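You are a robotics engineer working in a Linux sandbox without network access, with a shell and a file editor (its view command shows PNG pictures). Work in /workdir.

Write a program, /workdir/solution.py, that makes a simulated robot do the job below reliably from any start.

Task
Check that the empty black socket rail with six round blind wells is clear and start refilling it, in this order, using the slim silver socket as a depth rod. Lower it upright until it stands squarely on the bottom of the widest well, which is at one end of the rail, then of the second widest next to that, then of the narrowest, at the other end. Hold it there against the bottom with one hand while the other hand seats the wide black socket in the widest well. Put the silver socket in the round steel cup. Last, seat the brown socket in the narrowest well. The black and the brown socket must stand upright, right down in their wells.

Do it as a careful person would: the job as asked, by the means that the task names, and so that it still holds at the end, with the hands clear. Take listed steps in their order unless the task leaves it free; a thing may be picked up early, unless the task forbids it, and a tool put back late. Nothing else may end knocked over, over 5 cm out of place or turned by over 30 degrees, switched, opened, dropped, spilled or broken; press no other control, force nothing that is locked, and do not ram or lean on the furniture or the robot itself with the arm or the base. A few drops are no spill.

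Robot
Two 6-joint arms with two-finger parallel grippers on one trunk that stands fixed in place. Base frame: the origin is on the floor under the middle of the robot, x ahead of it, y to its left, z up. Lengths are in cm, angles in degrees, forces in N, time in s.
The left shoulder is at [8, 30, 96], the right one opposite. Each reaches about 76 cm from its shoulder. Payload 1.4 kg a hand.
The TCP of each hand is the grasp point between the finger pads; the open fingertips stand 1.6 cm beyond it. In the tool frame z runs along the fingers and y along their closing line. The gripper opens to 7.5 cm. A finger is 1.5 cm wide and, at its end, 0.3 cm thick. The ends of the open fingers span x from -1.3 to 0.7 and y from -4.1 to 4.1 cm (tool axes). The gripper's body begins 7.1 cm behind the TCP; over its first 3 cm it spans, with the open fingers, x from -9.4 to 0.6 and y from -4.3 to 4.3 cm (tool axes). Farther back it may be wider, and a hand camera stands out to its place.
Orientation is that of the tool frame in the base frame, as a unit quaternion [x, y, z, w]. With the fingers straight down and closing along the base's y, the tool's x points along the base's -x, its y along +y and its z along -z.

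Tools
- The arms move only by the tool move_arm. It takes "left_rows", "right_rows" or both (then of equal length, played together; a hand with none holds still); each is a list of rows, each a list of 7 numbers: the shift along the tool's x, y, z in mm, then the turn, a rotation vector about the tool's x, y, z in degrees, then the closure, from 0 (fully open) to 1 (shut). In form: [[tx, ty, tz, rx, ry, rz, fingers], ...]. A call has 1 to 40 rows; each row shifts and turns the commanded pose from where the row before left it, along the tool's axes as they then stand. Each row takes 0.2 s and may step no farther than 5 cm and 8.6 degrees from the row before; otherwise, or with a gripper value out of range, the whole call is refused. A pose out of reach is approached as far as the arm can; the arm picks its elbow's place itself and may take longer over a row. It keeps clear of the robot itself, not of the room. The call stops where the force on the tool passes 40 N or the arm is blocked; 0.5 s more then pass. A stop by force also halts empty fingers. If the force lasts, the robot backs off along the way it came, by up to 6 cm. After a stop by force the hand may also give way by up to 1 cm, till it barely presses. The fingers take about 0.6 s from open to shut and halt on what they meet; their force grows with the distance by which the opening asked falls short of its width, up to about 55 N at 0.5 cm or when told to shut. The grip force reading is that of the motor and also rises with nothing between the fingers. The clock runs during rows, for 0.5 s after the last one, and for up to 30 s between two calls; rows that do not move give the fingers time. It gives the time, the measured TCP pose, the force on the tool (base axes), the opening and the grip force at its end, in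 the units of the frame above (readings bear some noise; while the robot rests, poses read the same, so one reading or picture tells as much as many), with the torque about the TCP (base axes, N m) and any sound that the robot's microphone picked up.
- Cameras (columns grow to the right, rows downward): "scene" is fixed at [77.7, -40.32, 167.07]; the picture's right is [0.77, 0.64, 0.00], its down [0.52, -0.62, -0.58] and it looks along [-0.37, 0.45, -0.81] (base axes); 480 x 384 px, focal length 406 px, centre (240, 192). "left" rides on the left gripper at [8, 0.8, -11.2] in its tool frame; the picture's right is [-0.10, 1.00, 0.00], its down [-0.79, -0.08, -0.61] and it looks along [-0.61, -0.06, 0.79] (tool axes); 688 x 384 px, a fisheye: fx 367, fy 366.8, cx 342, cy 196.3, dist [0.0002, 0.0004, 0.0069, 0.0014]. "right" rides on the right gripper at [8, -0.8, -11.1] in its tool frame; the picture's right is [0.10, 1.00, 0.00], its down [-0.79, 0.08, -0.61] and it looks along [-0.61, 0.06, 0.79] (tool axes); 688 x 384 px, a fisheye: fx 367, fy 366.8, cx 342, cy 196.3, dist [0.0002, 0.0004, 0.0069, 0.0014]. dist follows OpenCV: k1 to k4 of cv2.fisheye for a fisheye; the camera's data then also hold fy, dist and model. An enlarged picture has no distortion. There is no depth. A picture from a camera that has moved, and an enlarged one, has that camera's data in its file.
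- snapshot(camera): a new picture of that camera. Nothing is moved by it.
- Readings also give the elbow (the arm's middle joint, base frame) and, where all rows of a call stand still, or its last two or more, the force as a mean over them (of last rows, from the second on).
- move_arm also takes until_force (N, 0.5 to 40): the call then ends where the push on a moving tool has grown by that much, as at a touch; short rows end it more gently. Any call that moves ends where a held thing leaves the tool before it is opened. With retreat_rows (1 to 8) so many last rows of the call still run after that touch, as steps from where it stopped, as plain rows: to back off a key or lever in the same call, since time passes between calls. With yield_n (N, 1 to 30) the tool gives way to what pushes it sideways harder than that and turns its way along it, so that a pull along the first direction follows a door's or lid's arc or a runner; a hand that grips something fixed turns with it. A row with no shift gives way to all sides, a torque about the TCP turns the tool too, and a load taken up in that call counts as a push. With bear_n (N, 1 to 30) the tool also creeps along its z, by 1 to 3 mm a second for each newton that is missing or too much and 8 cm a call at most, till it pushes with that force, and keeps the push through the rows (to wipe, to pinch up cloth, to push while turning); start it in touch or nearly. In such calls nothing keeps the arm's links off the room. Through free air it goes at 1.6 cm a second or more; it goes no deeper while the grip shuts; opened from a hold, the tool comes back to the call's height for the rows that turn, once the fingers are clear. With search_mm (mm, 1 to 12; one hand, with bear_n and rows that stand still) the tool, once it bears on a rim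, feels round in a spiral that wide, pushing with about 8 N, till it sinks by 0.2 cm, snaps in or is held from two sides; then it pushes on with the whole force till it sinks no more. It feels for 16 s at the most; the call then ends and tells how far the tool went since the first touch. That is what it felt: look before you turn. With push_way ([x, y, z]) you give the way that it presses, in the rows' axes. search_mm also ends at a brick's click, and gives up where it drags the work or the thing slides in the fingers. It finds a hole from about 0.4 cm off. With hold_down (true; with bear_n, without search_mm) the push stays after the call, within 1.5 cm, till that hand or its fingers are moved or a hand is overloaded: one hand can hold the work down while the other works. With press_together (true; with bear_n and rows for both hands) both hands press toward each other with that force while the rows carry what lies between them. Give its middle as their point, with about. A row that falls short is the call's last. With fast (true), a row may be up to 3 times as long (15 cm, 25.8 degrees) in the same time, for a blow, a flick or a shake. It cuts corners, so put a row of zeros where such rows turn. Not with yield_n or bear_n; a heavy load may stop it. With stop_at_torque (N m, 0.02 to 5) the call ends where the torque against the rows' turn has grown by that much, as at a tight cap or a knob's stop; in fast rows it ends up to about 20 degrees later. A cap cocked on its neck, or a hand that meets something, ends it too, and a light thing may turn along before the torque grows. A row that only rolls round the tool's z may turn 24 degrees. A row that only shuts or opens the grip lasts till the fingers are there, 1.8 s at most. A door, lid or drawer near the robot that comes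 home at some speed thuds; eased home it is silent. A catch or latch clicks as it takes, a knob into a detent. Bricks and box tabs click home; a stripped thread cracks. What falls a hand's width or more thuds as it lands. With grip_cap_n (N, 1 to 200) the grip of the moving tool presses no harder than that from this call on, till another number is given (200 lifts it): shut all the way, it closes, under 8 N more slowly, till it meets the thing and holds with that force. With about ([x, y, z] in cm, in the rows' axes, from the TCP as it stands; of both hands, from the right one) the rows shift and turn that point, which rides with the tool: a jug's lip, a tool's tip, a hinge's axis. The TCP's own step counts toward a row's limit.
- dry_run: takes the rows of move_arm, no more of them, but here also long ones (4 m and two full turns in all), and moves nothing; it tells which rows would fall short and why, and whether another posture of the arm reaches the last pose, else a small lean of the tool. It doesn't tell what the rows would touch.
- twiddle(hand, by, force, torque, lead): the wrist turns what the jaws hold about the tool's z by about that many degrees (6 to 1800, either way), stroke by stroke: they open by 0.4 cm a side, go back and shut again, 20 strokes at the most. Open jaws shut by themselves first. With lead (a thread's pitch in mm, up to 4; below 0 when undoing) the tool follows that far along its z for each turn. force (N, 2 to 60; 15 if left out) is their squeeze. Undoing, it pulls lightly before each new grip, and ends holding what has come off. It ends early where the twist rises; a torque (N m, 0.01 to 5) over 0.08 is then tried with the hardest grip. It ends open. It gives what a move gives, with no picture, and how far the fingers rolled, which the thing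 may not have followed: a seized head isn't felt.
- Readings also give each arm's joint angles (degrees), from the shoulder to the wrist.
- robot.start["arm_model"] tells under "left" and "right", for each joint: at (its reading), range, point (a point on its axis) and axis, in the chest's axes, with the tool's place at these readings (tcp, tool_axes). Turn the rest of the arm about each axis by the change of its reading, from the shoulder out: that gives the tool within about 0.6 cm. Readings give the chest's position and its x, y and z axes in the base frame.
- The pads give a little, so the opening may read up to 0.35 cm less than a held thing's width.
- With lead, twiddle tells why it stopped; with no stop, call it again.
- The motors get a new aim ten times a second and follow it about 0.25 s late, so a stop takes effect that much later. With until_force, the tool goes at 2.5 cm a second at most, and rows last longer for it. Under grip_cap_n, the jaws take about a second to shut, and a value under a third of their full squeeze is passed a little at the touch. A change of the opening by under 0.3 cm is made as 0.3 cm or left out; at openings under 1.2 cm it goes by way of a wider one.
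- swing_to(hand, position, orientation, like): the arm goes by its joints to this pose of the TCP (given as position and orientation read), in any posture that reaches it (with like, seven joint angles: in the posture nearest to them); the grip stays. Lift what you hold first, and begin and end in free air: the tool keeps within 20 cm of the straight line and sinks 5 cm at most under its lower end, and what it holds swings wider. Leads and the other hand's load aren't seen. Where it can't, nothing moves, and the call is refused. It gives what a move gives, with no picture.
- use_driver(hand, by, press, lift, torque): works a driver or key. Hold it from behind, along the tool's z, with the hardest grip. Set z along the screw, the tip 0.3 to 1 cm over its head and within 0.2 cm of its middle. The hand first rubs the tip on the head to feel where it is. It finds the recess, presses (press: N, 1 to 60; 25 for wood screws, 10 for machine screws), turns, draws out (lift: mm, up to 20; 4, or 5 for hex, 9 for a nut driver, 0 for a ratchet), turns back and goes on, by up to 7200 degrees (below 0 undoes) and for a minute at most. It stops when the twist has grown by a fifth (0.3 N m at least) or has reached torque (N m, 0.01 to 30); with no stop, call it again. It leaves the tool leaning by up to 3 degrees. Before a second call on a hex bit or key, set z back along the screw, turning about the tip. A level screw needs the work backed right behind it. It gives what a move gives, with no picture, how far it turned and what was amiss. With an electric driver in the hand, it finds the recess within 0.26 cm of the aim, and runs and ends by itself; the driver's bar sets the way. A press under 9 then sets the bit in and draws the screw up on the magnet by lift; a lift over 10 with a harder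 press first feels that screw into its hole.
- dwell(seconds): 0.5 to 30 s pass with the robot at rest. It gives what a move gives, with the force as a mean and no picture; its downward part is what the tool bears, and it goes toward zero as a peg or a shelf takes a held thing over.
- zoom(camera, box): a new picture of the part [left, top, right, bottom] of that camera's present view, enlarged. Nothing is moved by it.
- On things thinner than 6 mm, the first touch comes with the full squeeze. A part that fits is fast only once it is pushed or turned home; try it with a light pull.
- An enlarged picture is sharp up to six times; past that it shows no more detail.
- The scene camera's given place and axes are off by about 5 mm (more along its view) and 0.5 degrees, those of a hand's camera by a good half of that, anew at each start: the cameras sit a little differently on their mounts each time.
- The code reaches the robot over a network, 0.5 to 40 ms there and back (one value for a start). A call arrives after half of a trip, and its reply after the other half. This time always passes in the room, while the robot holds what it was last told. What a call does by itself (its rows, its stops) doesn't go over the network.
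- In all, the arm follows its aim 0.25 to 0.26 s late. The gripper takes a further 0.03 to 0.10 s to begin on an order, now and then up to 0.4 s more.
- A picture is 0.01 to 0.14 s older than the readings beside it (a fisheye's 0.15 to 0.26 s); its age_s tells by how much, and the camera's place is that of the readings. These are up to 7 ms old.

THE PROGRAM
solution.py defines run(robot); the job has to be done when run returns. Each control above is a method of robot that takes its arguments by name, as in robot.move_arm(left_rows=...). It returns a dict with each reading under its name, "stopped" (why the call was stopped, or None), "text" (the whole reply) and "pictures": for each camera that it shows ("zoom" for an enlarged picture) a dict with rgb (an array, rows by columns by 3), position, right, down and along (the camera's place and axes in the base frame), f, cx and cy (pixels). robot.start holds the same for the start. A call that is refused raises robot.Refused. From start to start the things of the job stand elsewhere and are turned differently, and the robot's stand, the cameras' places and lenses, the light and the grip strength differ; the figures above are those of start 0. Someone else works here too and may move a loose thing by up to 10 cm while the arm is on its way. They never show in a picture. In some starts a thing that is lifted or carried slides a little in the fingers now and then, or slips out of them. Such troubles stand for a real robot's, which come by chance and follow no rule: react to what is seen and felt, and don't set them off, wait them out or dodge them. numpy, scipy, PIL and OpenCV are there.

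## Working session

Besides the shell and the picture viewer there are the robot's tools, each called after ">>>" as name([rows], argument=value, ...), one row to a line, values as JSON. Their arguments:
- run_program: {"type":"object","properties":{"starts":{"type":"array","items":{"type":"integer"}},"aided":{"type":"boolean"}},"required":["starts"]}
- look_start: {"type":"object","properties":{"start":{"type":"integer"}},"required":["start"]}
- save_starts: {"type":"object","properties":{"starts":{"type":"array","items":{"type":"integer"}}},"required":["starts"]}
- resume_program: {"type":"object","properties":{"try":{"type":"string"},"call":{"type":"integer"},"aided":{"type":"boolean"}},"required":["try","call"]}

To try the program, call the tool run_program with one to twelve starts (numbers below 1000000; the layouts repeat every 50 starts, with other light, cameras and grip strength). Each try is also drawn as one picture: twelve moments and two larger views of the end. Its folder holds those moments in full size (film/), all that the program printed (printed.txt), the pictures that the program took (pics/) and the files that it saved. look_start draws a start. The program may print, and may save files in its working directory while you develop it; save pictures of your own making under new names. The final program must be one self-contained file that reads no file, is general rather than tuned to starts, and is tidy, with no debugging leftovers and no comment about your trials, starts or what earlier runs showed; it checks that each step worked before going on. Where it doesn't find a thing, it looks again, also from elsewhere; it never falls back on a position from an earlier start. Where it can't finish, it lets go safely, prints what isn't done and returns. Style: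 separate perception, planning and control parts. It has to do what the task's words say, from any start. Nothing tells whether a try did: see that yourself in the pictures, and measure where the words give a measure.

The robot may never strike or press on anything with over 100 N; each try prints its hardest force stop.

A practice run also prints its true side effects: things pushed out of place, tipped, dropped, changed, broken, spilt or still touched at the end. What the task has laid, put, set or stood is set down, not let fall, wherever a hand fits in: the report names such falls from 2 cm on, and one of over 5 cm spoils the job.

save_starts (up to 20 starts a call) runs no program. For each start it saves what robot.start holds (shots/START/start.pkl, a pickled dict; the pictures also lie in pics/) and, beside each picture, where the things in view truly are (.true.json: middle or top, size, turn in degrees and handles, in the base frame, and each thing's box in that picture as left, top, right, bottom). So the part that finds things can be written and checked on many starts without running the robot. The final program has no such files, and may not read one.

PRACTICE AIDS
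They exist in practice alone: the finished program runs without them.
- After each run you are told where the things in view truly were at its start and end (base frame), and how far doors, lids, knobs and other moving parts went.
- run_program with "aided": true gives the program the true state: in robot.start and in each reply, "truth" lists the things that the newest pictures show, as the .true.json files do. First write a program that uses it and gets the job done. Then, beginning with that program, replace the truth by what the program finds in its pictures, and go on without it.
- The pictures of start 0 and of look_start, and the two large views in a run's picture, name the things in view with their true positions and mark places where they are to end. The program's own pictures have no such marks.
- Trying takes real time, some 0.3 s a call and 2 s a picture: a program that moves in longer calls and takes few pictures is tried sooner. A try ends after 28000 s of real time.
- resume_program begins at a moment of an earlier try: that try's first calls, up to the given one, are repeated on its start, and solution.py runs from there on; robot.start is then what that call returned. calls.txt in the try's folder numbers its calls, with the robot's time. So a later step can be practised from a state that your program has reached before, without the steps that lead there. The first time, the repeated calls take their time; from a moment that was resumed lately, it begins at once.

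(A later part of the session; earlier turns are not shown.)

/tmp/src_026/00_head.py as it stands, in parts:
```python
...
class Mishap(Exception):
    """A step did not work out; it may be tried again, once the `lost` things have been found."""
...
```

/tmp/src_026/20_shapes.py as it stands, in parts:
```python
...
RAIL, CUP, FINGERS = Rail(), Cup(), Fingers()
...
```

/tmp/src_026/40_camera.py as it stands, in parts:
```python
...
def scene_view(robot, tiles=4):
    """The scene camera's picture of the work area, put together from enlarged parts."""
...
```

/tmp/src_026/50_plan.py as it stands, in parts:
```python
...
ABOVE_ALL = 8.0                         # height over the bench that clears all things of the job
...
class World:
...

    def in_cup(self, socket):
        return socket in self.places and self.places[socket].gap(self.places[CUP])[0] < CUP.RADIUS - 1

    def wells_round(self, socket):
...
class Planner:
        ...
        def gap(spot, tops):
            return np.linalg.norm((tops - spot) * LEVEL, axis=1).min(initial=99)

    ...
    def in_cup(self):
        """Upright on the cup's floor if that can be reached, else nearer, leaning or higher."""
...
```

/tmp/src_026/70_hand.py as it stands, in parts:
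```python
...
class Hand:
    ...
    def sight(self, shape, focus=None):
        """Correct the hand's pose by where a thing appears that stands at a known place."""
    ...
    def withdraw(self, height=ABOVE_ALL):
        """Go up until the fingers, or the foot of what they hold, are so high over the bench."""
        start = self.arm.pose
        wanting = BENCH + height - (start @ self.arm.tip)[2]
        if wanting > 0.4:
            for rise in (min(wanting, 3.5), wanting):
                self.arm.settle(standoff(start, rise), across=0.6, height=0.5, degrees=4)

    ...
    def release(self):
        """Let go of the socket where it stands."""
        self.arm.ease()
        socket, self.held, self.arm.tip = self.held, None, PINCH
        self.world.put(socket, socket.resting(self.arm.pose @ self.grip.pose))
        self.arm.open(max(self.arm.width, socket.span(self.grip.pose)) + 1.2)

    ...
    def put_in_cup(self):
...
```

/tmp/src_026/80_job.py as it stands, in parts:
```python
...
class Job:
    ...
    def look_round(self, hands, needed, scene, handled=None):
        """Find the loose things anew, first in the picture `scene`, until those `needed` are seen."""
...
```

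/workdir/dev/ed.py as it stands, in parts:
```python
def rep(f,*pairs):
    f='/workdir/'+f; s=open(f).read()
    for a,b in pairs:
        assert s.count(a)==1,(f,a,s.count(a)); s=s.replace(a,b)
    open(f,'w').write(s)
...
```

```bash
cd /workdir && cat src/70_hand.py
```

```text
# ======================================================================
# Control: what one hand can do
# ======================================================================

class Hand:
    """An arm with its camera, and the socket that it holds."""

    LEANS = (0, -5, -10)     # from which a socket that is let go on the bench still rights itself

    def __init__(self, robot, side, world):
        self.side, self.world = side, world
        self.arm = Arm(robot, side)
        self.camera = HandCamera(robot, side, self.arm.reading)
        self.held = self.grip = None     # the socket, and a Belief of it in the tool frame
        self.source = self.toll = None   # where it stood, and the planned cost of carrying it

    @property
    def planner(self):
        return Planner(self.arm.reach, self.world, self.arm.error, self.arm.other.pose)

    # ----- looking -----

    def view(self, points, margin, subject):
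        """A picture of `points`, with all that may hide `subject` marked."""
        tool = self.arm.pose
        view = self.camera.view(tool, points, margin)
        for part in FINGERS.parts(self.arm.width):
            view.block(tool @ part, 0)
        if self.held and self.held is not subject:
            view.block(tool @ self.grip.pose @ self.held.corners, 0)
        for shape, place in self.world.places.items():
            if shape not in (subject, RAIL):
                view.block(place @ shape.corners)
        return view

    def sight(self, shape, focus=None):
        """Correct the hand's pose by where a thing appears that stands at a known place."""
        place = self.world.places[shape]
        points = place @ shape.corners
        if focus is not None:
            points = place @ shape.tops
            points = points[np.linalg.norm(points - focus, axis=1) < 9]
            points = np.vstack([points, points - 2 * UP])
        radius = min(6.5, 0.6 + 3 * np.sqrt(np.trace(self.arm.cov[:3, :3]) / 3))
        belief = Belief(place, self.arm.cov + spread(0.1, 0.3), self.arm.pose.p)
        floor = BENCH + RAIL.RIM if shape in self.world.seated else -np.inf
        match = follow(self.view(points, radius, shape), shape, belief, radius, spread(0.8, 1), 0.1, floor)
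        seen = match.pose
        if shape is not RAIL:       # a round thing doesn't tell how it is turned
            seen = Pose(seen.p, turn_onto(place.axis, seen.axis) @ place.R)
        pose = place @ seen.inverse() @ self.arm.pose
        if match.score < shape.convincing or not self.arm.may_be_at(pose):
            raise Mishap(f"the {shape.name} is not where it was", shape)
        self.arm.correct(pose, match.cov)

    def survey(self, spot, slant, subject):
        """Go and take a picture of the bench round `spot`; None if the hand has no room there."""
        pose = self.planner.lookout(spot, slant)
        if pose is None:
            return None
        self.travel(pose)
        self.arm.open(FINGERS.OPEN)
        return self.view(spot + circle(11, 1), 3, subject)

    def gripping(self):
        return bool(self.held) and abs(self.arm.width - self.held.span(self.grip.pose) + 0.12) < 0.35

    def feel_grip(self):
        if not self.gripping():
            raise Mishap(f"the {self.held.name} is not in the {self.side} hand")

    def check_grip(self, floor=-np.inf):
        """See how the socket sits in the fingers now."""
        self.feel_grip()
        tool, frame = self.arm.pose, np.kron(np.eye(2), self.arm.pose.R)
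        expected = tool @ self.grip.pose
        view = self.view(expected @ self.held.corners, 1.2, self.held)
        belief = Belief(expected, frame @ (self.grip.cov + spread(0.02, 0.3)) @ frame.T, tool @ PINCH)
        match = follow(view, self.held, belief, 0.3, spread((0.4, 0.05, 0.4), (1, 9, 1), tool.R), 0.04, floor)
        if match.score > 0.75 * self.held.convincing:
            self.grip = Belief(tool.inverse() @ match.pose, frame.T @ match.cov @ frame, PINCH)
            self.arm.tip = self.grip.pose.p

    def down_in(self, well, within):
        """Whether a socket is held in a well, with its foot so near to the bottom."""
        off = self.arm.pose @ self.arm.tip - self.world.bottom(well)
        return bool(self.held) and np.hypot(*off[:2]) < 1.2 and abs(off[2]) < within

    def stands_in(self, well):
        """Look whether the held socket is upright on the bottom of a well."""
        self.arm.wait(1.5)
        self.check_grip(BENCH + RAIL.RIM)
        self.sight(RAIL, self.world.bottom(well))
        return self.down_in(well, 0.3) and (self.arm.pose @ self.grip.pose).lean < 3.5

    def look_into(self, well, socket):
        """Look for a socket in a well; tells whether it is there, and whether upright and right down."""
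        seat = Pose(self.world.bottom(well))
        self.sight(RAIL, seat.p)
        view, play = self.view(seat @ socket.corners, 1.8, socket), RAIL.WELLS[well][1] - socket.radius
        down, askew = (
            locate(view, socket, Belief(pose, spread((play, play, 0.4), (lean, lean, 0.1)), pose.p),
                   1.0, BENCH + RAIL.RIM) for pose, lean in ((seat, 3), (seat.shifted(1.2 * UP), 7)))
        match = askew if askew.score > down.score + 0.1 else down
        off, there = match.pose.p - seat.p, match.score > socket.convincing
        return there, there and np.hypot(*off[:2]) < play + 0.3 and -0.4 < off[2] < 0.22 and match.pose.lean < 4

    def look_in_rail(self, socket):
        """If a socket has left the hand above the rail, see whether it stands in a well there."""
        self.world.seated.pop(socket, None)
        for well in self.world.wells_round(socket):
            if self.look_into(well, socket)[0]:
                return self.world.seat(socket, well)

    # ----- moving -----

    def withdraw(self, height=ABOVE_ALL):
        """Go up until the fingers, or the foot of what they hold, are so high over the bench."""
        start = self.arm.pose
        wanting = BENCH + height - (start @ self.arm.tip)[2]
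        if wanting > 0.4:
            for rise in (min(wanting, 3.5), wanting):
                self.arm.settle(standoff(start, rise), across=0.6, height=0.5, degrees=4)

    def travel(self, goal):
        """Go to `goal`, or to above it if things ask for that; a socket is carried low."""
        first = last = ABOVE_ALL
        if self.held:
            first, last = self.planner.ramp(self.held, self.grip.pose, self.arm.pose, goal)
        self.withdraw(first)
        wanting = BENCH + last - (goal @ self.arm.tip)[2]
        self.arm.settle(goal.shifted(max(0, wanting) * UP), across=1.0, height=1.0, degrees=5)

    def park(self, swing=0):
        """Fold the arm back, turned `swing` degrees away from the other one."""
        base = self.arm.reach.base
        heading = swing * np.sign(base[1])
        self.travel(Pose(base * LEVEL + yaw(heading) @ (23, 0, BENCH + 17), tool_axes(heading, 25)))

    def get_ready(self):
        """Come up from the pose at the start, park, and check the camera against the open fingers."""
        self.arm.settle(Pose(self.arm.pose.p * LEVEL + (BENCH + 11) * UP, tool_axes(0, 20)), 1.0, 1.0, 5)
        self.park()
        self.camera.check_mount()

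    def back_off(self):
        """Come up clear of things after a mishap, with or without the socket."""
        self.arm.wait(1.0)
        if self.held and not self.gripping():
            self.release()
        self.withdraw(self.planner.headway(self.held, self.grip.pose, self.arm.pose) if self.held else ABOVE_ALL)
        self.arm.mistrust()

    def give_up(self):
        """Stand down what the hand holds, in a free spot or else where it is, and get clear."""
        with suppress(Mishap):
            self.back_off()
            if self.held:
                self.set_aside()
        with suppress(Mishap):
            if self.held:
                self.let_down()
            self.park()

    # ----- handling -----

    def pick(self, socket, plan):
        """Go to a socket by eye, close the fingers on it and lift it; `plan` gives the grasp."""
        place, grasp = self.world.places[socket], plan()
        if grasp is None:
            raise Mishap(f"the {self.side} hand has no way to take the {socket.name}")
        self.arm.cov = self.arm.cov + spread((1, 1, 0.3), 0.5)
        self.travel(standoff(grasp, 9))
        if not self.camera.checked:
            self.arm.open(FINGERS.OPEN)
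            self.camera.check_mount()
        self.sight(socket)
        grasp = plan() or grasp
        self.arm.open(socket.span(grasp.inverse() @ place) + PLAY)
        for height in (5, 2.9):
            self.arm.settle(standoff(grasp, height), across=0.25)
            self.sight(socket)
        for height in (0.8, 0, 0):
            self.arm.settle(standoff(grasp, height), across=0.12, height=0.25, degrees=1.5)
            self.sight(socket)
        if np.linalg.norm(self.arm.miss(grasp)[0]) > 0.6:
            raise Mishap(f"the {self.side} hand did not get round the {socket.name}")
        self.held, self.source, self.toll = socket, self.world.take(socket).p, 0.0
        self.grip = Belief(self.arm.pose.inverse() @ place, spread(0.15, 2.5), PINCH)
        self.arm.open(0)
        self.grip = self.grip._replace(pose=self.arm.pose.inverse() @ place)
        self.arm.tip = self.grip.pose.p
        self.feel_grip()
        self.arm.rise(2.2)
        self.check_grip()
        return grasp.inverse() @ place

    def take(self, socket, errands):
        """Take up a socket in a way that suits the berths in `errands`."""
        grip = self.pick(socket, lambda: self.planner.grasp(socket, self.world.places[socket], errands)[1])
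        self.toll = self.planner.toll(socket, grip, errands)

    def fingertip(self):
        """Height of the fingertips over the foot of the held socket."""
        return (self.grip.pose.inverse() @ FINGERTIP)[2]

    def fetch(self, socket, errands):
        """Get a socket in hand; stand it down and take it anew if it has slid too far."""
        for _ in range(3):
            if self.held:
                toll = self.planner.toll(socket, self.grip.pose, errands)
                if socket.height - self.fingertip() > 1.0 and toll < 1.3 * self.toll + 0.7:
                    return
                self.set_aside()
            self.take(socket, errands)

    def approach(self, berths, landmark, rim):
        """Bring the held socket over the best of `berths`, to just above height `rim`."""
        _, berth, slant = self.planner.delivery(self.held, self.grip.pose, berths)
        if berth is None:
            raise Mishap(f"the {self.side} hand can't bring the {self.held.name} to its place")

        def goal(height):
            """The tool pose with the socket's foot at this height over the bench."""
            pose = self.planner.holding(self.grip.pose, berth, slant)
            return standoff(pose, BENCH + height - berth.foot[2])

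        def look():
            self.check_grip()
            if landmark:
                self.sight(landmark, berth.foot if landmark is RAIL else None)

        if landmark or np.hypot(*self.arm.miss(goal(0))[0][:2]) > 1.5:
            self.arm.cov = self.arm.cov + spread((0.7, 0.7, 0.2), 0.5)
            self.travel(goal(rim + 2.2))
            look()
        self.arm.settle(goal(rim + 2.2), across=0.25)
        look()
        return berth, goal

    def lower_into(self, well, press, lean=0):
        """Lower the held socket into a well until it, or the fingers, bear on the rail."""
        socket = self.held
        berth, goal = self.approach(self.planner.in_well(well, lean), RAIL, RAIL.RIM)
        room = RAIL.WELLS[well][1] - socket.radius
        outward = self.arm.reach.outward(berth.foot)
        depth = RAIL.RIM - RAIL.FLOOR
        for nudge in (-0.15, -0.15, -0.3, 0, -0.2, 0.15):      # a hand splays outward as it presses
            for _ in range(3):
                above = goal(RAIL.RIM + 0.9).shifted(nudge * outward)
                self.arm.settle(above, across=max(0.07, 0.35 * room), height=0.45, degrees=1.3)
                self.check_grip()
                self.sight(RAIL, berth.foot)
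                shift, swing = self.arm.miss(goal(RAIL.RIM + 0.9).shifted(nudge * outward))
                if np.hypot(*shift[:2]) < max(0.12, 0.5 * room) and np.degrees(np.linalg.norm(swing)) < 2:
                    break
            if np.hypot(*shift[:2]) > room + 0.5:
                raise Mishap(f"the {self.side} hand can't bring the {socket.name} over the well")
            bottom = goal(RAIL.FLOOR).shifted(nudge * outward)
            if self.arm.sink(bottom, 1.0, depth, depth - 0.6) < depth - 0.6:
                touch = max(0, depth - self.fingertip())
                if self.arm.sink(bottom, press, touch) > touch + 0.45:
                    raise Mishap(f"the {socket.name} sticks in the well")
                return self.feel_grip()
            self.arm.rise(1.5)
        raise Mishap(f"the {socket.name} does not go into the well")

    def release(self):
        """Let go of the socket where it stands."""
        self.arm.ease()
        socket, self.held, self.arm.tip = self.held, None, PINCH
        self.world.put(socket, socket.resting(self.arm.pose @ self.grip.pose))
        self.arm.open(max(self.arm.width, socket.span(self.grip.pose)) + 1.2)

    def let_down(self):
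        """Lower the socket, just as it is held, until it bears on something, and let go."""
        pose = self.arm.pose
        lowest = (pose @ self.grip.pose @ self.held.corners)[:, 2].min()
        self.arm.sink(pose.shifted((BENCH - lowest) * UP), 0.7, 0.8, -2.5)
        self.release()

    def sound(self, well, press):
        """Stand the silver socket on the bottom of a well and stay there, pressing on it."""
        self.lower_into(well, press, lean=-self.arm.NOD)     # the hand tips back as it presses
        if not self.stands_in(well):
            raise Mishap("the silver socket does not stand squarely on the bottom of the well")

    def keeps_down(self, well, press):
        """Whether the socket is still pressed onto the bottom of a well; renews a push that a stop took off."""
        if not self.down_in(well, 0.8):
            return False
        if not self.arm.load.any():
            self.sight(RAIL, self.world.bottom(well))
            aim = self.world.bottom(well) - 0.15 * self.arm.reach.outward(self.arm.pose.p)
            self.arm.sink(self.arm.pose.shifted(aim - self.arm.pose @ self.arm.tip), press)
        return self.stands_in(well)

    def seat(self, well):
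        """Put the held socket down in a well."""
        socket = self.held
        self.lower_into(well, 0.5)
        self.release()
        self.world.seat(socket, well)
        self.arm.rise(3.5)
        if not self.look_into(well, socket)[1]:
            raise Mishap(f"the {socket.name} does not stand right down in its well")

    def stand(self, berths):
        """Stand the held socket on the bench."""
        socket = self.held
        goal = self.approach(berths, None, 0)[1]
        if self.arm.sink(goal(0), 0.7, 0.3, -2.5) > 1.2:
            raise Mishap(f"something is in the way of the {socket.name}")
        self.feel_grip()
        self.release()
        self.arm.rise(3)
        self.sight(socket)

    def set_aside(self):
        """Stand the held socket in a free spot; if it isn't held for that, lay it down."""
        berths = self.planner.on_bench(self.held, self.source, self.LEANS)
        if self.planner.toll(self.held, self.grip.pose, [berths]) < np.inf:
            return self.stand(berths)
        self.let_down()
        raise Mishap(f"the {self.side} hand had to lay its socket down")

    def stand_up(self, socket):
        """Stand a fallen socket up, or else lay it so that this becomes possible."""
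        place = self.world.places[socket]
        errands = [self.planner.on_bench(socket, place.p, self.LEANS)]
        if self.planner.grasp(socket, place, errands)[0] < 8:
            self.take(socket, errands)
            self.withdraw()
            return self.set_aside()
        poses = self.planner.shunt(socket, place)
        self.pick(socket, lambda: poses and poses[0])
        self.travel(poses[1])
        self.let_down()

    def put_in_cup(self):
        berth, goal = self.approach(self.planner.in_cup(), CUP, CUP.RIM)
        self.arm.settle(goal(CUP.RIM + 0.5), across=0.2)
        self.sight(CUP)
        self.arm.settle(goal(berth.foot[2] - BENCH + 1.5), across=0.2)
        self.arm.sink(goal(berth.foot[2] - BENCH), 0.7, 0.2, 0.1 if berth.drop else -1.5)
        self.feel_grip()
        off = self.arm.pose @ self.arm.tip - berth.foot
        if np.hypot(*off[:2]) > 1.2 or off[2] > 1.2:
            raise Mishap("the silver socket does not get down into the cup")
        self.release()
        self.withdraw(ABOVE_ALL + 2.5)
```

```bash
cd /workdir && cat src/80_job.py; cat dev/build.sh; cat dev/sum.sh
```

```text
# ======================================================================
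# The job
# ======================================================================

class Job:
    """The steps of the job, each tried again after a mishap and a new look round."""

    TRIES = 6
    TOUCH, HOLD = 0.7, 1.7      # how far the command goes on past the bottom of a well

    def __init__(self, robot):
        self.robot, self.world = robot, World()
        left, right = self.hands = [Hand(robot, side, self.world) for side in ("left", "right")]
        left.arm.other, right.arm.other = right.arm, left.arm
        self.filler, self.holder = left, right
        self.first_scene = None
        self.loose = [RAIL, CUP, BLACK, BROWN, SILVER]      # things that have to be kept track of
        self.to_do = [("find the things", self.prepare),
                      ("sound the widest well", lambda: self.sound(WIDEST)),
                      ("sound the second widest well", lambda: self.sound(SECOND)),
                      ("sound the narrowest well", self.sound_narrowest),
                      ("seat the black socket while the silver one is held down", self.seat_black),
                      ("put the silver socket in the cup", self.put_away),
                      ("seat the brown socket", self.seat_brown)]

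    # ----- looking round -----

    def lookouts(self, hand, shape):
        """Pictures by a hand's camera: of where a thing was last, then of the hand's side of the bench."""
        side = hand.arm.reach.base[1]
        spots = [((x, share * side, BENCH), 0) for x, share in ((46, 0.5), (62, 0.5), (52, 0), (66, -0.2))]
        if shape in self.world.places:
            spots = [(self.world.places[shape].p, slant) for slant in (0, 30, -30)] + spots
        for spot, slant in spots:
            view = hand.survey(np.array(spot), slant, shape)
            if view:
                yield view, HAND_DOUBT, [shape]

    def viewpoints(self, hands, missing, scene):
        """Ever new pictures for as long as things are `missing`, and what to look for in each."""
        yield scene, SCENE_DOUBT, self.loose
        for hand in hands:
            if hand.held:
                hand.set_aside()
            for shape in list(missing):
                for lookout in self.lookouts(hand, shape):
                    yield lookout
                    if shape not in missing:
                        break
            hand.park()
        for swing in (0, 50):
            for hand in hands:
                hand.park(swing)
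            yield scene_view(self.robot), SCENE_DOUBT, self.loose

    def look_round(self, hands, needed, scene, handled=None):
        """Find the loose things anew, first in the picture `scene`, until those `needed` are seen."""
        settled = [hand.held for hand in self.hands] + list(self.world.seated)
        missing = [shape for shape in self.loose if shape in needed and shape not in settled]
        for view, doubt, shapes in self.viewpoints(hands, missing, scene):
            for shape in shapes:
                earlier = self.first_scene if shape is handled and doubt is SCENE_DOUBT else None
                place = None if shape in settled else find(view, shape, doubt, earlier)
                if place:
                    self.world.put(shape, place)
                    missing[:] = [other for other in missing if other is not shape]
                if place or shape is RAIL and shape in self.world.places:     # lest it be taken for a socket
                    view.block(self.world.places[shape] @ shape.corners, None if shape is CUP else 0)
            if not missing:
                return
        raise Mishap("not to be seen: " + ", ".join(shape.name for shape in missing), *missing)

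    def recover(self, hand, socket, lost):
        """After a mishap: get clear, see where things are, and stand `socket` up if it has fallen."""
        hand.back_off()
        if socket in self.loose and RAIL not in lost:
            hand.look_in_rail(socket)
        for _ in range(5):
            self.look_round([hand], lost + [socket] * (not self.world.in_cup(socket)),
                            scene_view(self.robot), socket)
            if self.world.in_cup(socket) or not self.world.places.get(socket, Pose()).lying:
                return
            hand.park()
            hand.stand_up(socket)
            hand.park()
        raise Mishap(f"the {socket.name} can't be stood up")

    def attempt(self, hand, socket, action):
        """Carry out `action`, in which `hand` works with `socket`; after a mishap, look and try again."""
        lost = None
        for left in reversed(range(self.TRIES)):
            try:
                if lost is not None:
                    self.recover(hand, socket, lost)
                return action()
            except Mishap as mishap:
                print(f"Mishap: {mishap}.")
                lost = mishap.lost
                if not left:
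                    raise

    # ----- steps -----

    def prepare(self):
        for hand in self.hands:
            self.attempt(hand, None, hand.get_ready)
        scene = self.first_scene = scene_view(self.robot)
        self.look_round(self.hands, self.loose, scene)
        for shape, place in self.world.places.items():
            scene.block(place @ shape.corners, 0)
        self.world.clutter = clutter(scene)
        self.world.front = min(place.p[0] for place in self.world.places.values())
        if self.world.bottom(WIDEST)[1] < self.world.bottom(NARROWEST)[1]:
            self.holder, self.filler = self.hands
        self.attempt(self.holder, None, self.holder.park)

    def sound(self, well):
        hand = self.filler

        def action():
            hand.fetch(SILVER, [hand.planner.in_well(WIDEST), hand.planner.in_well(SECOND)])
            hand.sound(well, self.TOUCH)
        self.attempt(hand, SILVER, action)

    def holder_errands(self):
        return [self.holder.planner.in_well(NARROWEST), self.holder.planner.in_cup()]

    def hand_over(self):
        """Stand the silver socket where the other hand can take it."""
        def cost(foot):
            return min(20, self.holder.planner.grasp(SILVER, Pose(foot), self.holder_errands())[0])

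        hand = self.filler
        if hand.held or cost(self.world.places[SILVER].p) == 20:
            hand.fetch(SILVER, [])
            berths = hand.planner.on_bench(SILVER, hand.source * (1, 0.5, 1))[:6]
            hand.stand([berth._replace(cost=berth.cost + cost(berth.foot)) for berth in berths])
        hand.park()

    def hold(self):
        """See to it that the silver socket is held against the bottom of the narrowest well."""
        hand = self.holder
        if not hand.keeps_down(NARROWEST, self.HOLD):
            hand.fetch(SILVER, self.holder_errands())
            hand.sound(NARROWEST, self.HOLD)

    def sound_narrowest(self):
        self.attempt(self.filler, SILVER, self.hand_over)
        self.attempt(self.holder, SILVER, self.hold)

    def seat(self, hand, socket, well, beforehand=None):
        def action():
            if self.world.seated.get(socket) == well and hand.look_into(well, socket)[1]:
                return
            hand.fetch(socket, [hand.planner.in_well(well)])
            if beforehand:
                beforehand()
            hand.seat(well)
        self.attempt(hand, socket, action)
        self.loose.remove(socket)
        self.attempt(hand, None, hand.park)

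    def seat_black(self):
        self.seat(self.filler, BLACK, WIDEST, lambda: self.attempt(self.holder, SILVER, self.hold))

    def put_away(self):
        hand = self.holder

        def action():
            if not self.world.in_cup(SILVER):
                hand.fetch(SILVER, [hand.planner.in_cup()])
                hand.put_in_cup()
        self.attempt(hand, SILVER, action)
        self.loose.remove(SILVER)

    def seat_brown(self):
        self.seat(self.holder, BROWN, NARROWEST)

    def work(self):
        while self.to_do:
            self.to_do[0][1]()
            del self.to_do[0]


def run(robot):
    job = Job(robot)
    try:
        job.work()
    except (Mishap, robot.Refused, np.linalg.LinAlgError) as failure:
        for hand in job.hands:
            hand.give_up()
        print(f"Gave up ({failure}). Not done: " + "; ".join(name for name, _ in job.to_do) + ".")
#!/bin/bash
cd /workdir; cat src/*.py > dev/prog.py
if [ "$1" = final ]; then cp dev/prog.py solution.py; else cat dev/prog.py dev/trace.py $1 > solution.py; fi
python3 -c "import ast;ast.parse(open('solution.py').read())" && wc -l dev/prog.py
#!/bin/bash
# short summary of runs
for r in "$@"; do echo "== $r"; grep -E "MISHAP|!!|FAIL|EXC|Error|END (sound|seat|put)" $r/trace.txt | sed -E 's/ (silver|black|brown) socket \[[^]]*\]//; s/  +/ /g' | cut -c1-150; done
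```

```bash
cd /workdir && cat dev/trace.py && cat dev/ed.py && sed -n 1,60p dev/tl.py
```

```text
# ---------------- development tracing (not part of the final program) ----------------
import pickle as _pk, traceback as _tb
np.set_printoptions(suppress=True, precision=2, linewidth=200)
_N = {'silver socket': 'deep socket', 'black socket': 'impact socket', 'brown socket': 'wrench socket', 'socket rail': 'socket rail', 'steel cup': 'steel parts cup'}
_S = dict(n=0, truth={}, fits=[], moves=[], out=[], t=0)
def _p(*a): _S['out'].append(' '.join(str(x) for x in a))
class _Rob:
    def __init__(s, r): s._r = r; s.start = r.start; s.Refused = r.Refused; s._t(r.start)
    def _t(s, o):
        for t in o.get('truth') or []: _S['truth'][t['name']] = t
    def __getattr__(s, name):
        def f(**kw):
            o = getattr(s._r, name)(**kw); _S['n'] += 1; s._t(o); _S['t'] = o.get('time', _S['t'])
            if name != 'zoom': _S['moves'].append((_S['n'], name, kw, {k: v for k, v in o.items() if k not in ('pictures', 'text', 'truth')}))
            if o.get('stopped') or 'thud' in o.get('text', ''): _p('  !!', _S['n'], o.get('stopped'), o['text'][-200:] if 'thud' in o['text'] else '')
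            return o
        return f
def _true(shape):
    t = _S['truth'].get(_N[shape.name])
    return (np.array(t['centre']), t['tilt']) if t else (np.full(3, np.nan), -1)
def _rel(s):
    tr = _S['truth'].get('socket rail')
    if not tr: return None
    return Pose(np.array(tr['centre']) - 1.1 * UP, yaw(tr['yaw'] + 180)).inverse() @ _true(s)[0] - s.height / 2 * UP
_loc = locate
def locate(view, shape, belief, radius, floor=-np.inf):
    m = _loc(view, shape, belief, radius, floor); _S['m'] = m; _S.setdefault('ms', []).append(m); _S['v'] = view; _S['b'] = (belief, radius, floor); return m
def _keep(kind, hand, shape, pose):
    v = _S['v']; b, r, fl = _S['b']
    _S['fits'].append(dict(n=_S['n'], kind=kind, side=hand.side, shape=getattr(shape, 'name', 'fingers'), cam=(v.pose.p, v.pose.R), f=v.f, c=v.centre + .5, jpg=cv2.imencode('.png', v.rgb)[1],
        blocked=cv2.imencode('.png', np.clip(v.blocked_beyond * 4, 0, 255).astype(np.uint8))[1], belief=(b.pose.p, b.pose.R, b.cov, b.pivot), radius=r, floor=fl, pose=(pose.p, pose.R), truth=dict(_S['truth'])))
def _wrap(cls, name, after=None, before=None):
    g = getattr(cls, name)
    def f(self, *a, **k):
        pre = before(self, *a, **k) if before else None
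        r = 'EXC'
        try: r = g(self, *a, **k); return r
        finally:
            if after: after(self, pre, r, *a, **k)
    setattr(cls, name, f)
def _sight(h, pre, r, shape, *a):
    m = _S['m']; _keep('sight', h, shape, m.pose); d = h.arm.pose
    _p(f'  {_S["n"]:3d} sight {h.side[0]} {shape.name[:6]} sc {m.score:.2f} sh {m.share:.2f} ppc {_S["v"].pixels_per_cm(m.pose.p):3.0f} tipz {(d @ h.arm.tip)[2]:.2f} d', d.p - pre.p, np.degrees(turn_vector(d.R @ pre.R.T)).round(1), 'err', d.p - h.arm.reading.p, np.degrees(turn_vector(h.arm.error.R)).round(1), 'FAIL' if r == 'EXC' else '')
_wrap(Hand, 'sight', _sight, lambda h, *a: h.arm.pose)
def _grip(h, pre, r, *a, **k):
    if r == 'EXC': return
    a_, b_ = _S['ms'][-2:]; g = h.grip.pose; s = h.arm.pose @ g; _keep('grip', h, h.held, s); c, t = _true(h.held); e = s @ (h.held.height / 2 * UP) - c
    if RAIL in h.world.places:
        rel = h.world.places[RAIL]; tr = _S['truth']['socket rail']; Tr = Pose(np.array(tr['centre']) - 1.1 * UP, yaw(tr['yaw'] + 180)); e = Tr @ rel.inverse() @ s @ (h.held.height / 2 * UP) - c
    o = h.arm.reach.outward(s.p); e = np.array([e @ o, e @ np.cross(UP, o), e[2]])
    _p(f'  {_S["n"]:3d} grip  {h.side[0]} {h.held.name[:6]} sc {a_.score:.2f}/{b_.score:.2f} mer {a_.merit:.2f}/{b_.merit:.2f} sh {a_.share:.2f} w {h.arm.width} foot', g.p, 'd', g.p - pre.p, f'{degrees_between(g.axis, pre.axis):.1f} lean {s.lean:.1f} true {t} est-true', e)
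_wrap(Hand, 'check_grip', _grip, lambda h, *a, **k: h.grip.pose)
_wrap(HandCamera, 'check_mount', lambda c, pre, r: (_keep('mount', c, FINGERS, _S['m'].pose), _p('  mount', c.side, f'{_S["m"].score:.2f}', _S['m'].pose.p)))
_wrap(Arm, 'settle', lambda a, pre, r, goal, *x, **k: _p(f'  {_S["n"]:3d} settle {a.side[0]} {_S["n"] - pre} calls {r}', a.miss(goal)[0], f'{np.degrees(np.linalg.norm(a.miss(goal)[1])):.1f}') if r is not True or _S['n'] - pre > 3 else 0, lambda *a, **k: _S['n'])
_wrap(Arm, 'sink', lambda a, pre, r, goal, *x: _p(f'  {_S["n"]:3d} sink {a.side[0]} {_S["n"] - pre} calls load',a.load[:3],'miss', a.miss(goal)[0], f'{np.degrees(np.linalg.norm(a.miss(goal)[1])):.1f}'), lambda *a, **k: _S['n'])
_wrap(Planner, 'shunt', lambda p, pre, r, *a: (_S.update(quiet=0), _p('  shunt', None if r is None or r == 'EXC' else (r[0].p, r[1].p, f'turn {r[0].gap(r[1])[1]:.0f} tilt {degrees_between(r[0].axis, -UP):.0f}'))), lambda *a: _S.update(quiet=1))
_wrap(Planner, 'grasp', lambda p, pre, r, s, *a: _S.get('quiet') or _p('  plan', s.name, a[0].p, r if r == 'EXC' or r[1] is None else f'cost {r[0]:.2f} tilt {degrees_between(r[1].axis, -UP):.0f} slant {np.degrees(np.arctan2(*r[1].axis[1::-1])) - p.reach.bearing(r[1].p):.0f} bite {86 + s.height - (r[1] @ FINGERTIP)[2]:.1f}'))
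for _m in ('pick', 'sound', 'seat', 'stand', 'put_in_cup', 'let_down'):
    def _end(h, pre, r, *a, _m=_m, **k):
        s = h.held or pre or SILVER
        if _S['truth'] and r != 'EXC': h.arm.robot.zoom(camera='scene', box=[0, 0, 480, 384])
        _p(f'{_S["n"]:3d} END {_m} {h.side} t={_S["t"]}', s.name, *_true(s), 'rel', _rel(s), 'silver', _rel(SILVER), _true(SILVER)[1], 'EXC' if r == 'EXC' else '')
    _wrap(Hand, _m, _end, lambda h, *a, **k: h.held)
def _seat(h, pre, r, well, s):
    if r == 'EXC': return
    m, k = _S['ms'][-2:]; _keep('seat', h, s, m.pose); _p(f'  {_S["n"]:3d} seat? {s.name} sc {m.score:.2f}/{k.score:.2f} sh {m.share:.2f} lean {m.pose.lean:.1f}', m.pose.p - h.world.bottom(well), [bool(x) for x in r])
_wrap(Hand, 'look_into', _seat)
_wrap(Planner, 'ramp', lambda h, pre, r, *g: _p(f'  {_S["n"]:3d} ramp', np.array(r)))
_print = print
def print(*a): _p('MISHAP', _S['n'], *a); _print(_S['n'], *a)
_fnd = find
def find(view, shape, *a, **k):
    _S['ms'] = []; r = _fnd(view, shape, *a, **k); ms = sorted(_S['ms'], key=lambda m: -m.merit)
    other = [m for m in ms if np.linalg.norm(m.pose.p - ms[0].pose.p) > 2.5 or (shape is RAIL and m.pose.gap(ms[0].pose)[1] > 30)]
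    _p(f'  {_S["n"]:3d} find', shape.name, (r @ (getattr(shape, 'height', 0) / 2 * UP), r.axis) if r else None, 'true', *_true(shape), _S['truth'].get(_N[shape.name], {}).get('yaw'), f'sc {ms[0].score:.2f} sh {ms[0].share:.2f}' if ms else '', f'next {other[0].score:.2f}' if other else '')
    if _S.get('lastv') is not view: _S['lastv'] = view; _S['fits'].append(dict(n=_S['n'], kind='survey', cam=(view.pose.p, view.pose.R), f=view.f, c=view.centre + .5, jpg=cv2.imencode('.png', view.rgb)[1], truth=dict(_S['truth'])))
    return r
_run = run
def run(robot):
    try: _run(_Rob(robot))
    except Exception: _p(_tb.format_exc()); print(_tb.format_exc()[-300:])
    open('trace.txt', 'w').write('\n'.join(_S['out']) + '\n'); _pk.dump(dict(fits=_S['fits'], moves=_S['moves']), open('trace.pkl', 'wb'))
def rep(f,*pairs):
    f='/workdir/'+f; s=open(f).read()
    for a,b in pairs:
        assert s.count(a)==1,(f,a,s.count(a)); s=s.replace(a,b)
    open(f,'w').write(s)
def between(f,a,b,new):
    f='/workdir/'+f; s=open(f).read(); i=s.index(a); j=s.index(b,i); open(f,'w').write(s[:i]+new+s[j:])
import sys,pickle,time,glob; sys.path.insert(0,'/workdir/dev'); from prog import *
np.set_printoptions(suppress=True,precision=3,linewidth=200)
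N={'silver socket':'deep socket','black socket':'impact socket','brown socket':'wrench socket','socket rail':'socket rail','steel cup':'steel parts cup'}
SH={s.name:s for s in (SILVER,BLACK,BROWN,RAIL,CUP)}
def fits(run): return pickle.load(open(run+'/trace.pkl','rb'))['fits']
def mkview(f):
    v=View(dict(rgb=cv2.imdecode(f['jpg'],1),f=f['f'],cx=f['c'][0],cy=f['c'][1]),Pose(*f['cam']))
    if 'blocked' in f: b=cv2.imdecode(f['blocked'],0).astype(np.float32); v.blocked_beyond=np.where(b==255,np.inf,b/4).astype(np.float32)
    return v
def mkbelief(f): p,R,c,pv=f['belief']; return Belief(Pose(p,R),c,pv)
def truepose(f,name=None):
    t=f['truth'][N[name or f['shape']]]; return Pose([*t['centre'][:2],86],yaw(t['yaw']+180))
def draw(v,shape,pose,size=400,g=.6,flip=True,floor=-np.inf,pad=1.15):
    u=v.contour(shape,pose).pixels; u=np.clip(u,0,v.size); m=(u.min(0)+u.max(0))/2; w=(u.max(0)-u.min(0)).max()/2*pad+5; k=size/2/w; u=v.contour(shape,pose,floor).pixels
    im=cv2.warpAffine((255*(v.rgb/255)**g).astype(np.uint8),np.float32([[k,0,size/2-k*m[0]],[0,k,size/2-k*m[1]]]),(size,size),flags=cv2.INTER_CUBIC)
    for x in ((u-m)*k+size/2): cv2.circle(im,tuple((x*16).round().astype(int)),14,(0,255,0),-1,cv2.LINE_AA,4)
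    return np.ascontiguousarray(im[::-1,::-1] if flip else im)
def sheet(ims,n,f='/workdir/dev/a.png'):
    ims=list(ims)+[ims[0]*0]*(-len(ims)%n); cv2.imwrite(f,np.vstack([np.hstack(ims[i:i+n]) for i in range(0,len(ims),n)])[...,::-1])
```

View /workdir/runs/027_start151/film.png

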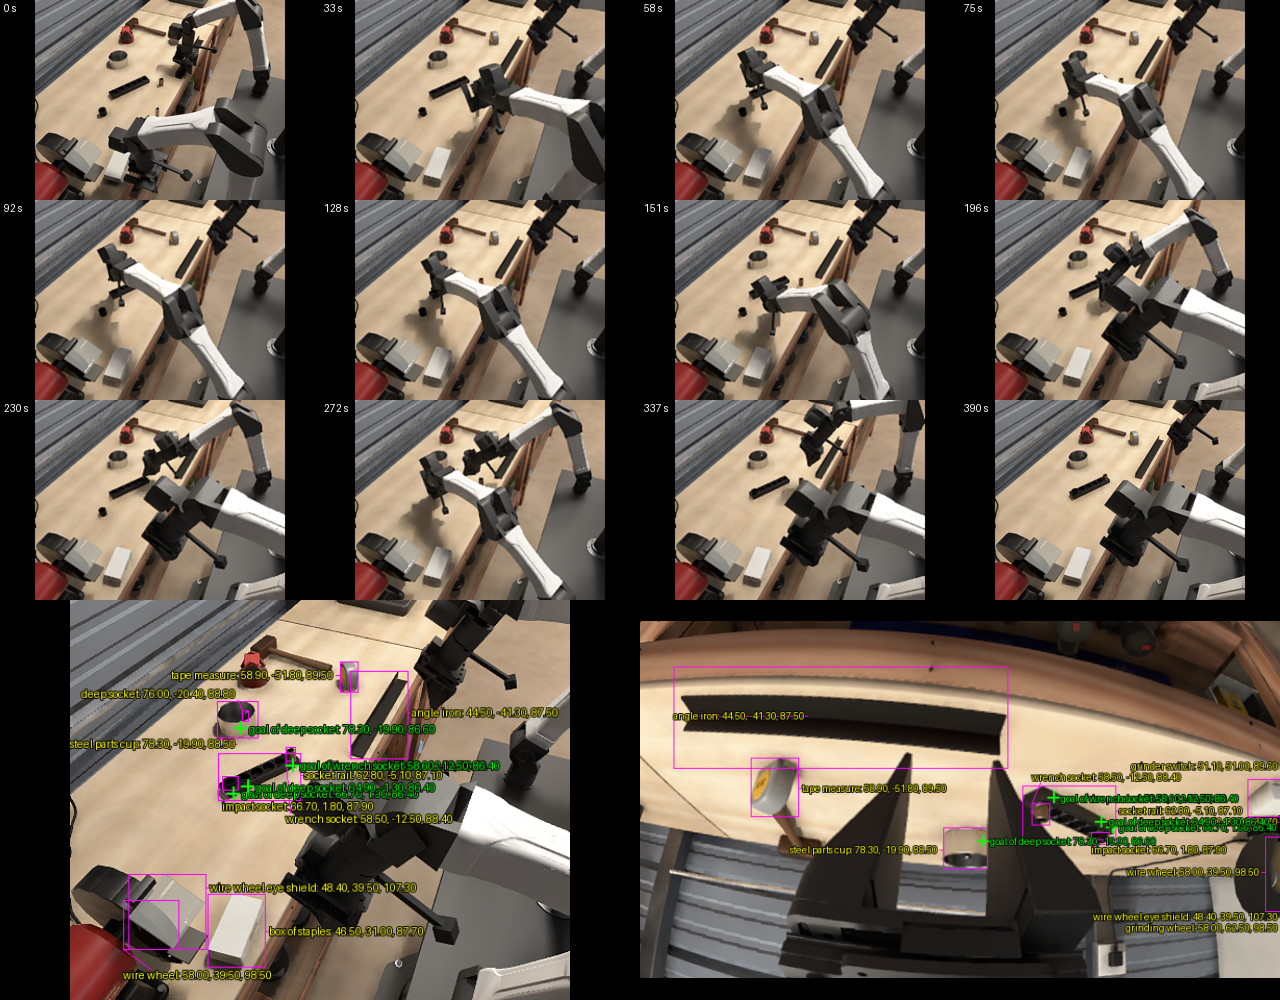

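```bash
cd /workdir && python3 - <<'E'
import sys; sys.path.insert(0,'dev')
from ed import *
rep('src/70_hand.py',
('''    def put_in_cup(self):
        berth, goal''','''    def put_in_cup(self):
        socket = self.held
        berth, goal'''),
('''            raise Mishap("the silver socket does not get down into the cup")
        self.release()
        self.withdraw(ABOVE_ALL + 2.5)
''','''            raise Mishap(f"the {socket.name} does not get down into the cup")
        self.release()
        self.withdraw(ABOVE_ALL + 2.5)
        self.sight(socket)
'''))
rep('src/50_plan.py',
('''    def in_cup(self, socket):
        return socket in self.places and self.places[socket].gap(self.places[CUP])[0] < CUP.RADIUS - 1
''','''    def in_cup(self, shape):
        return (shape in self.places and shape is not CUP
                and self.places[shape].gap(self.places[CUP])[0] < CUP.RADIUS - 1)
'''))
rep('src/80_job.py',
('''            self.look_round([hand], lost + [socket] * (not self.world.in_cup(socket)),
                            scene_view(self.robot), socket)
''','''            needed = [shape for shape in lost + [socket] if not self.world.in_cup(shape)]
            self.look_round([hand], needed, scene_view(self.robot), socket)
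'''))
E
dev/build.sh
```

```text
1585 dev/prog.py
```

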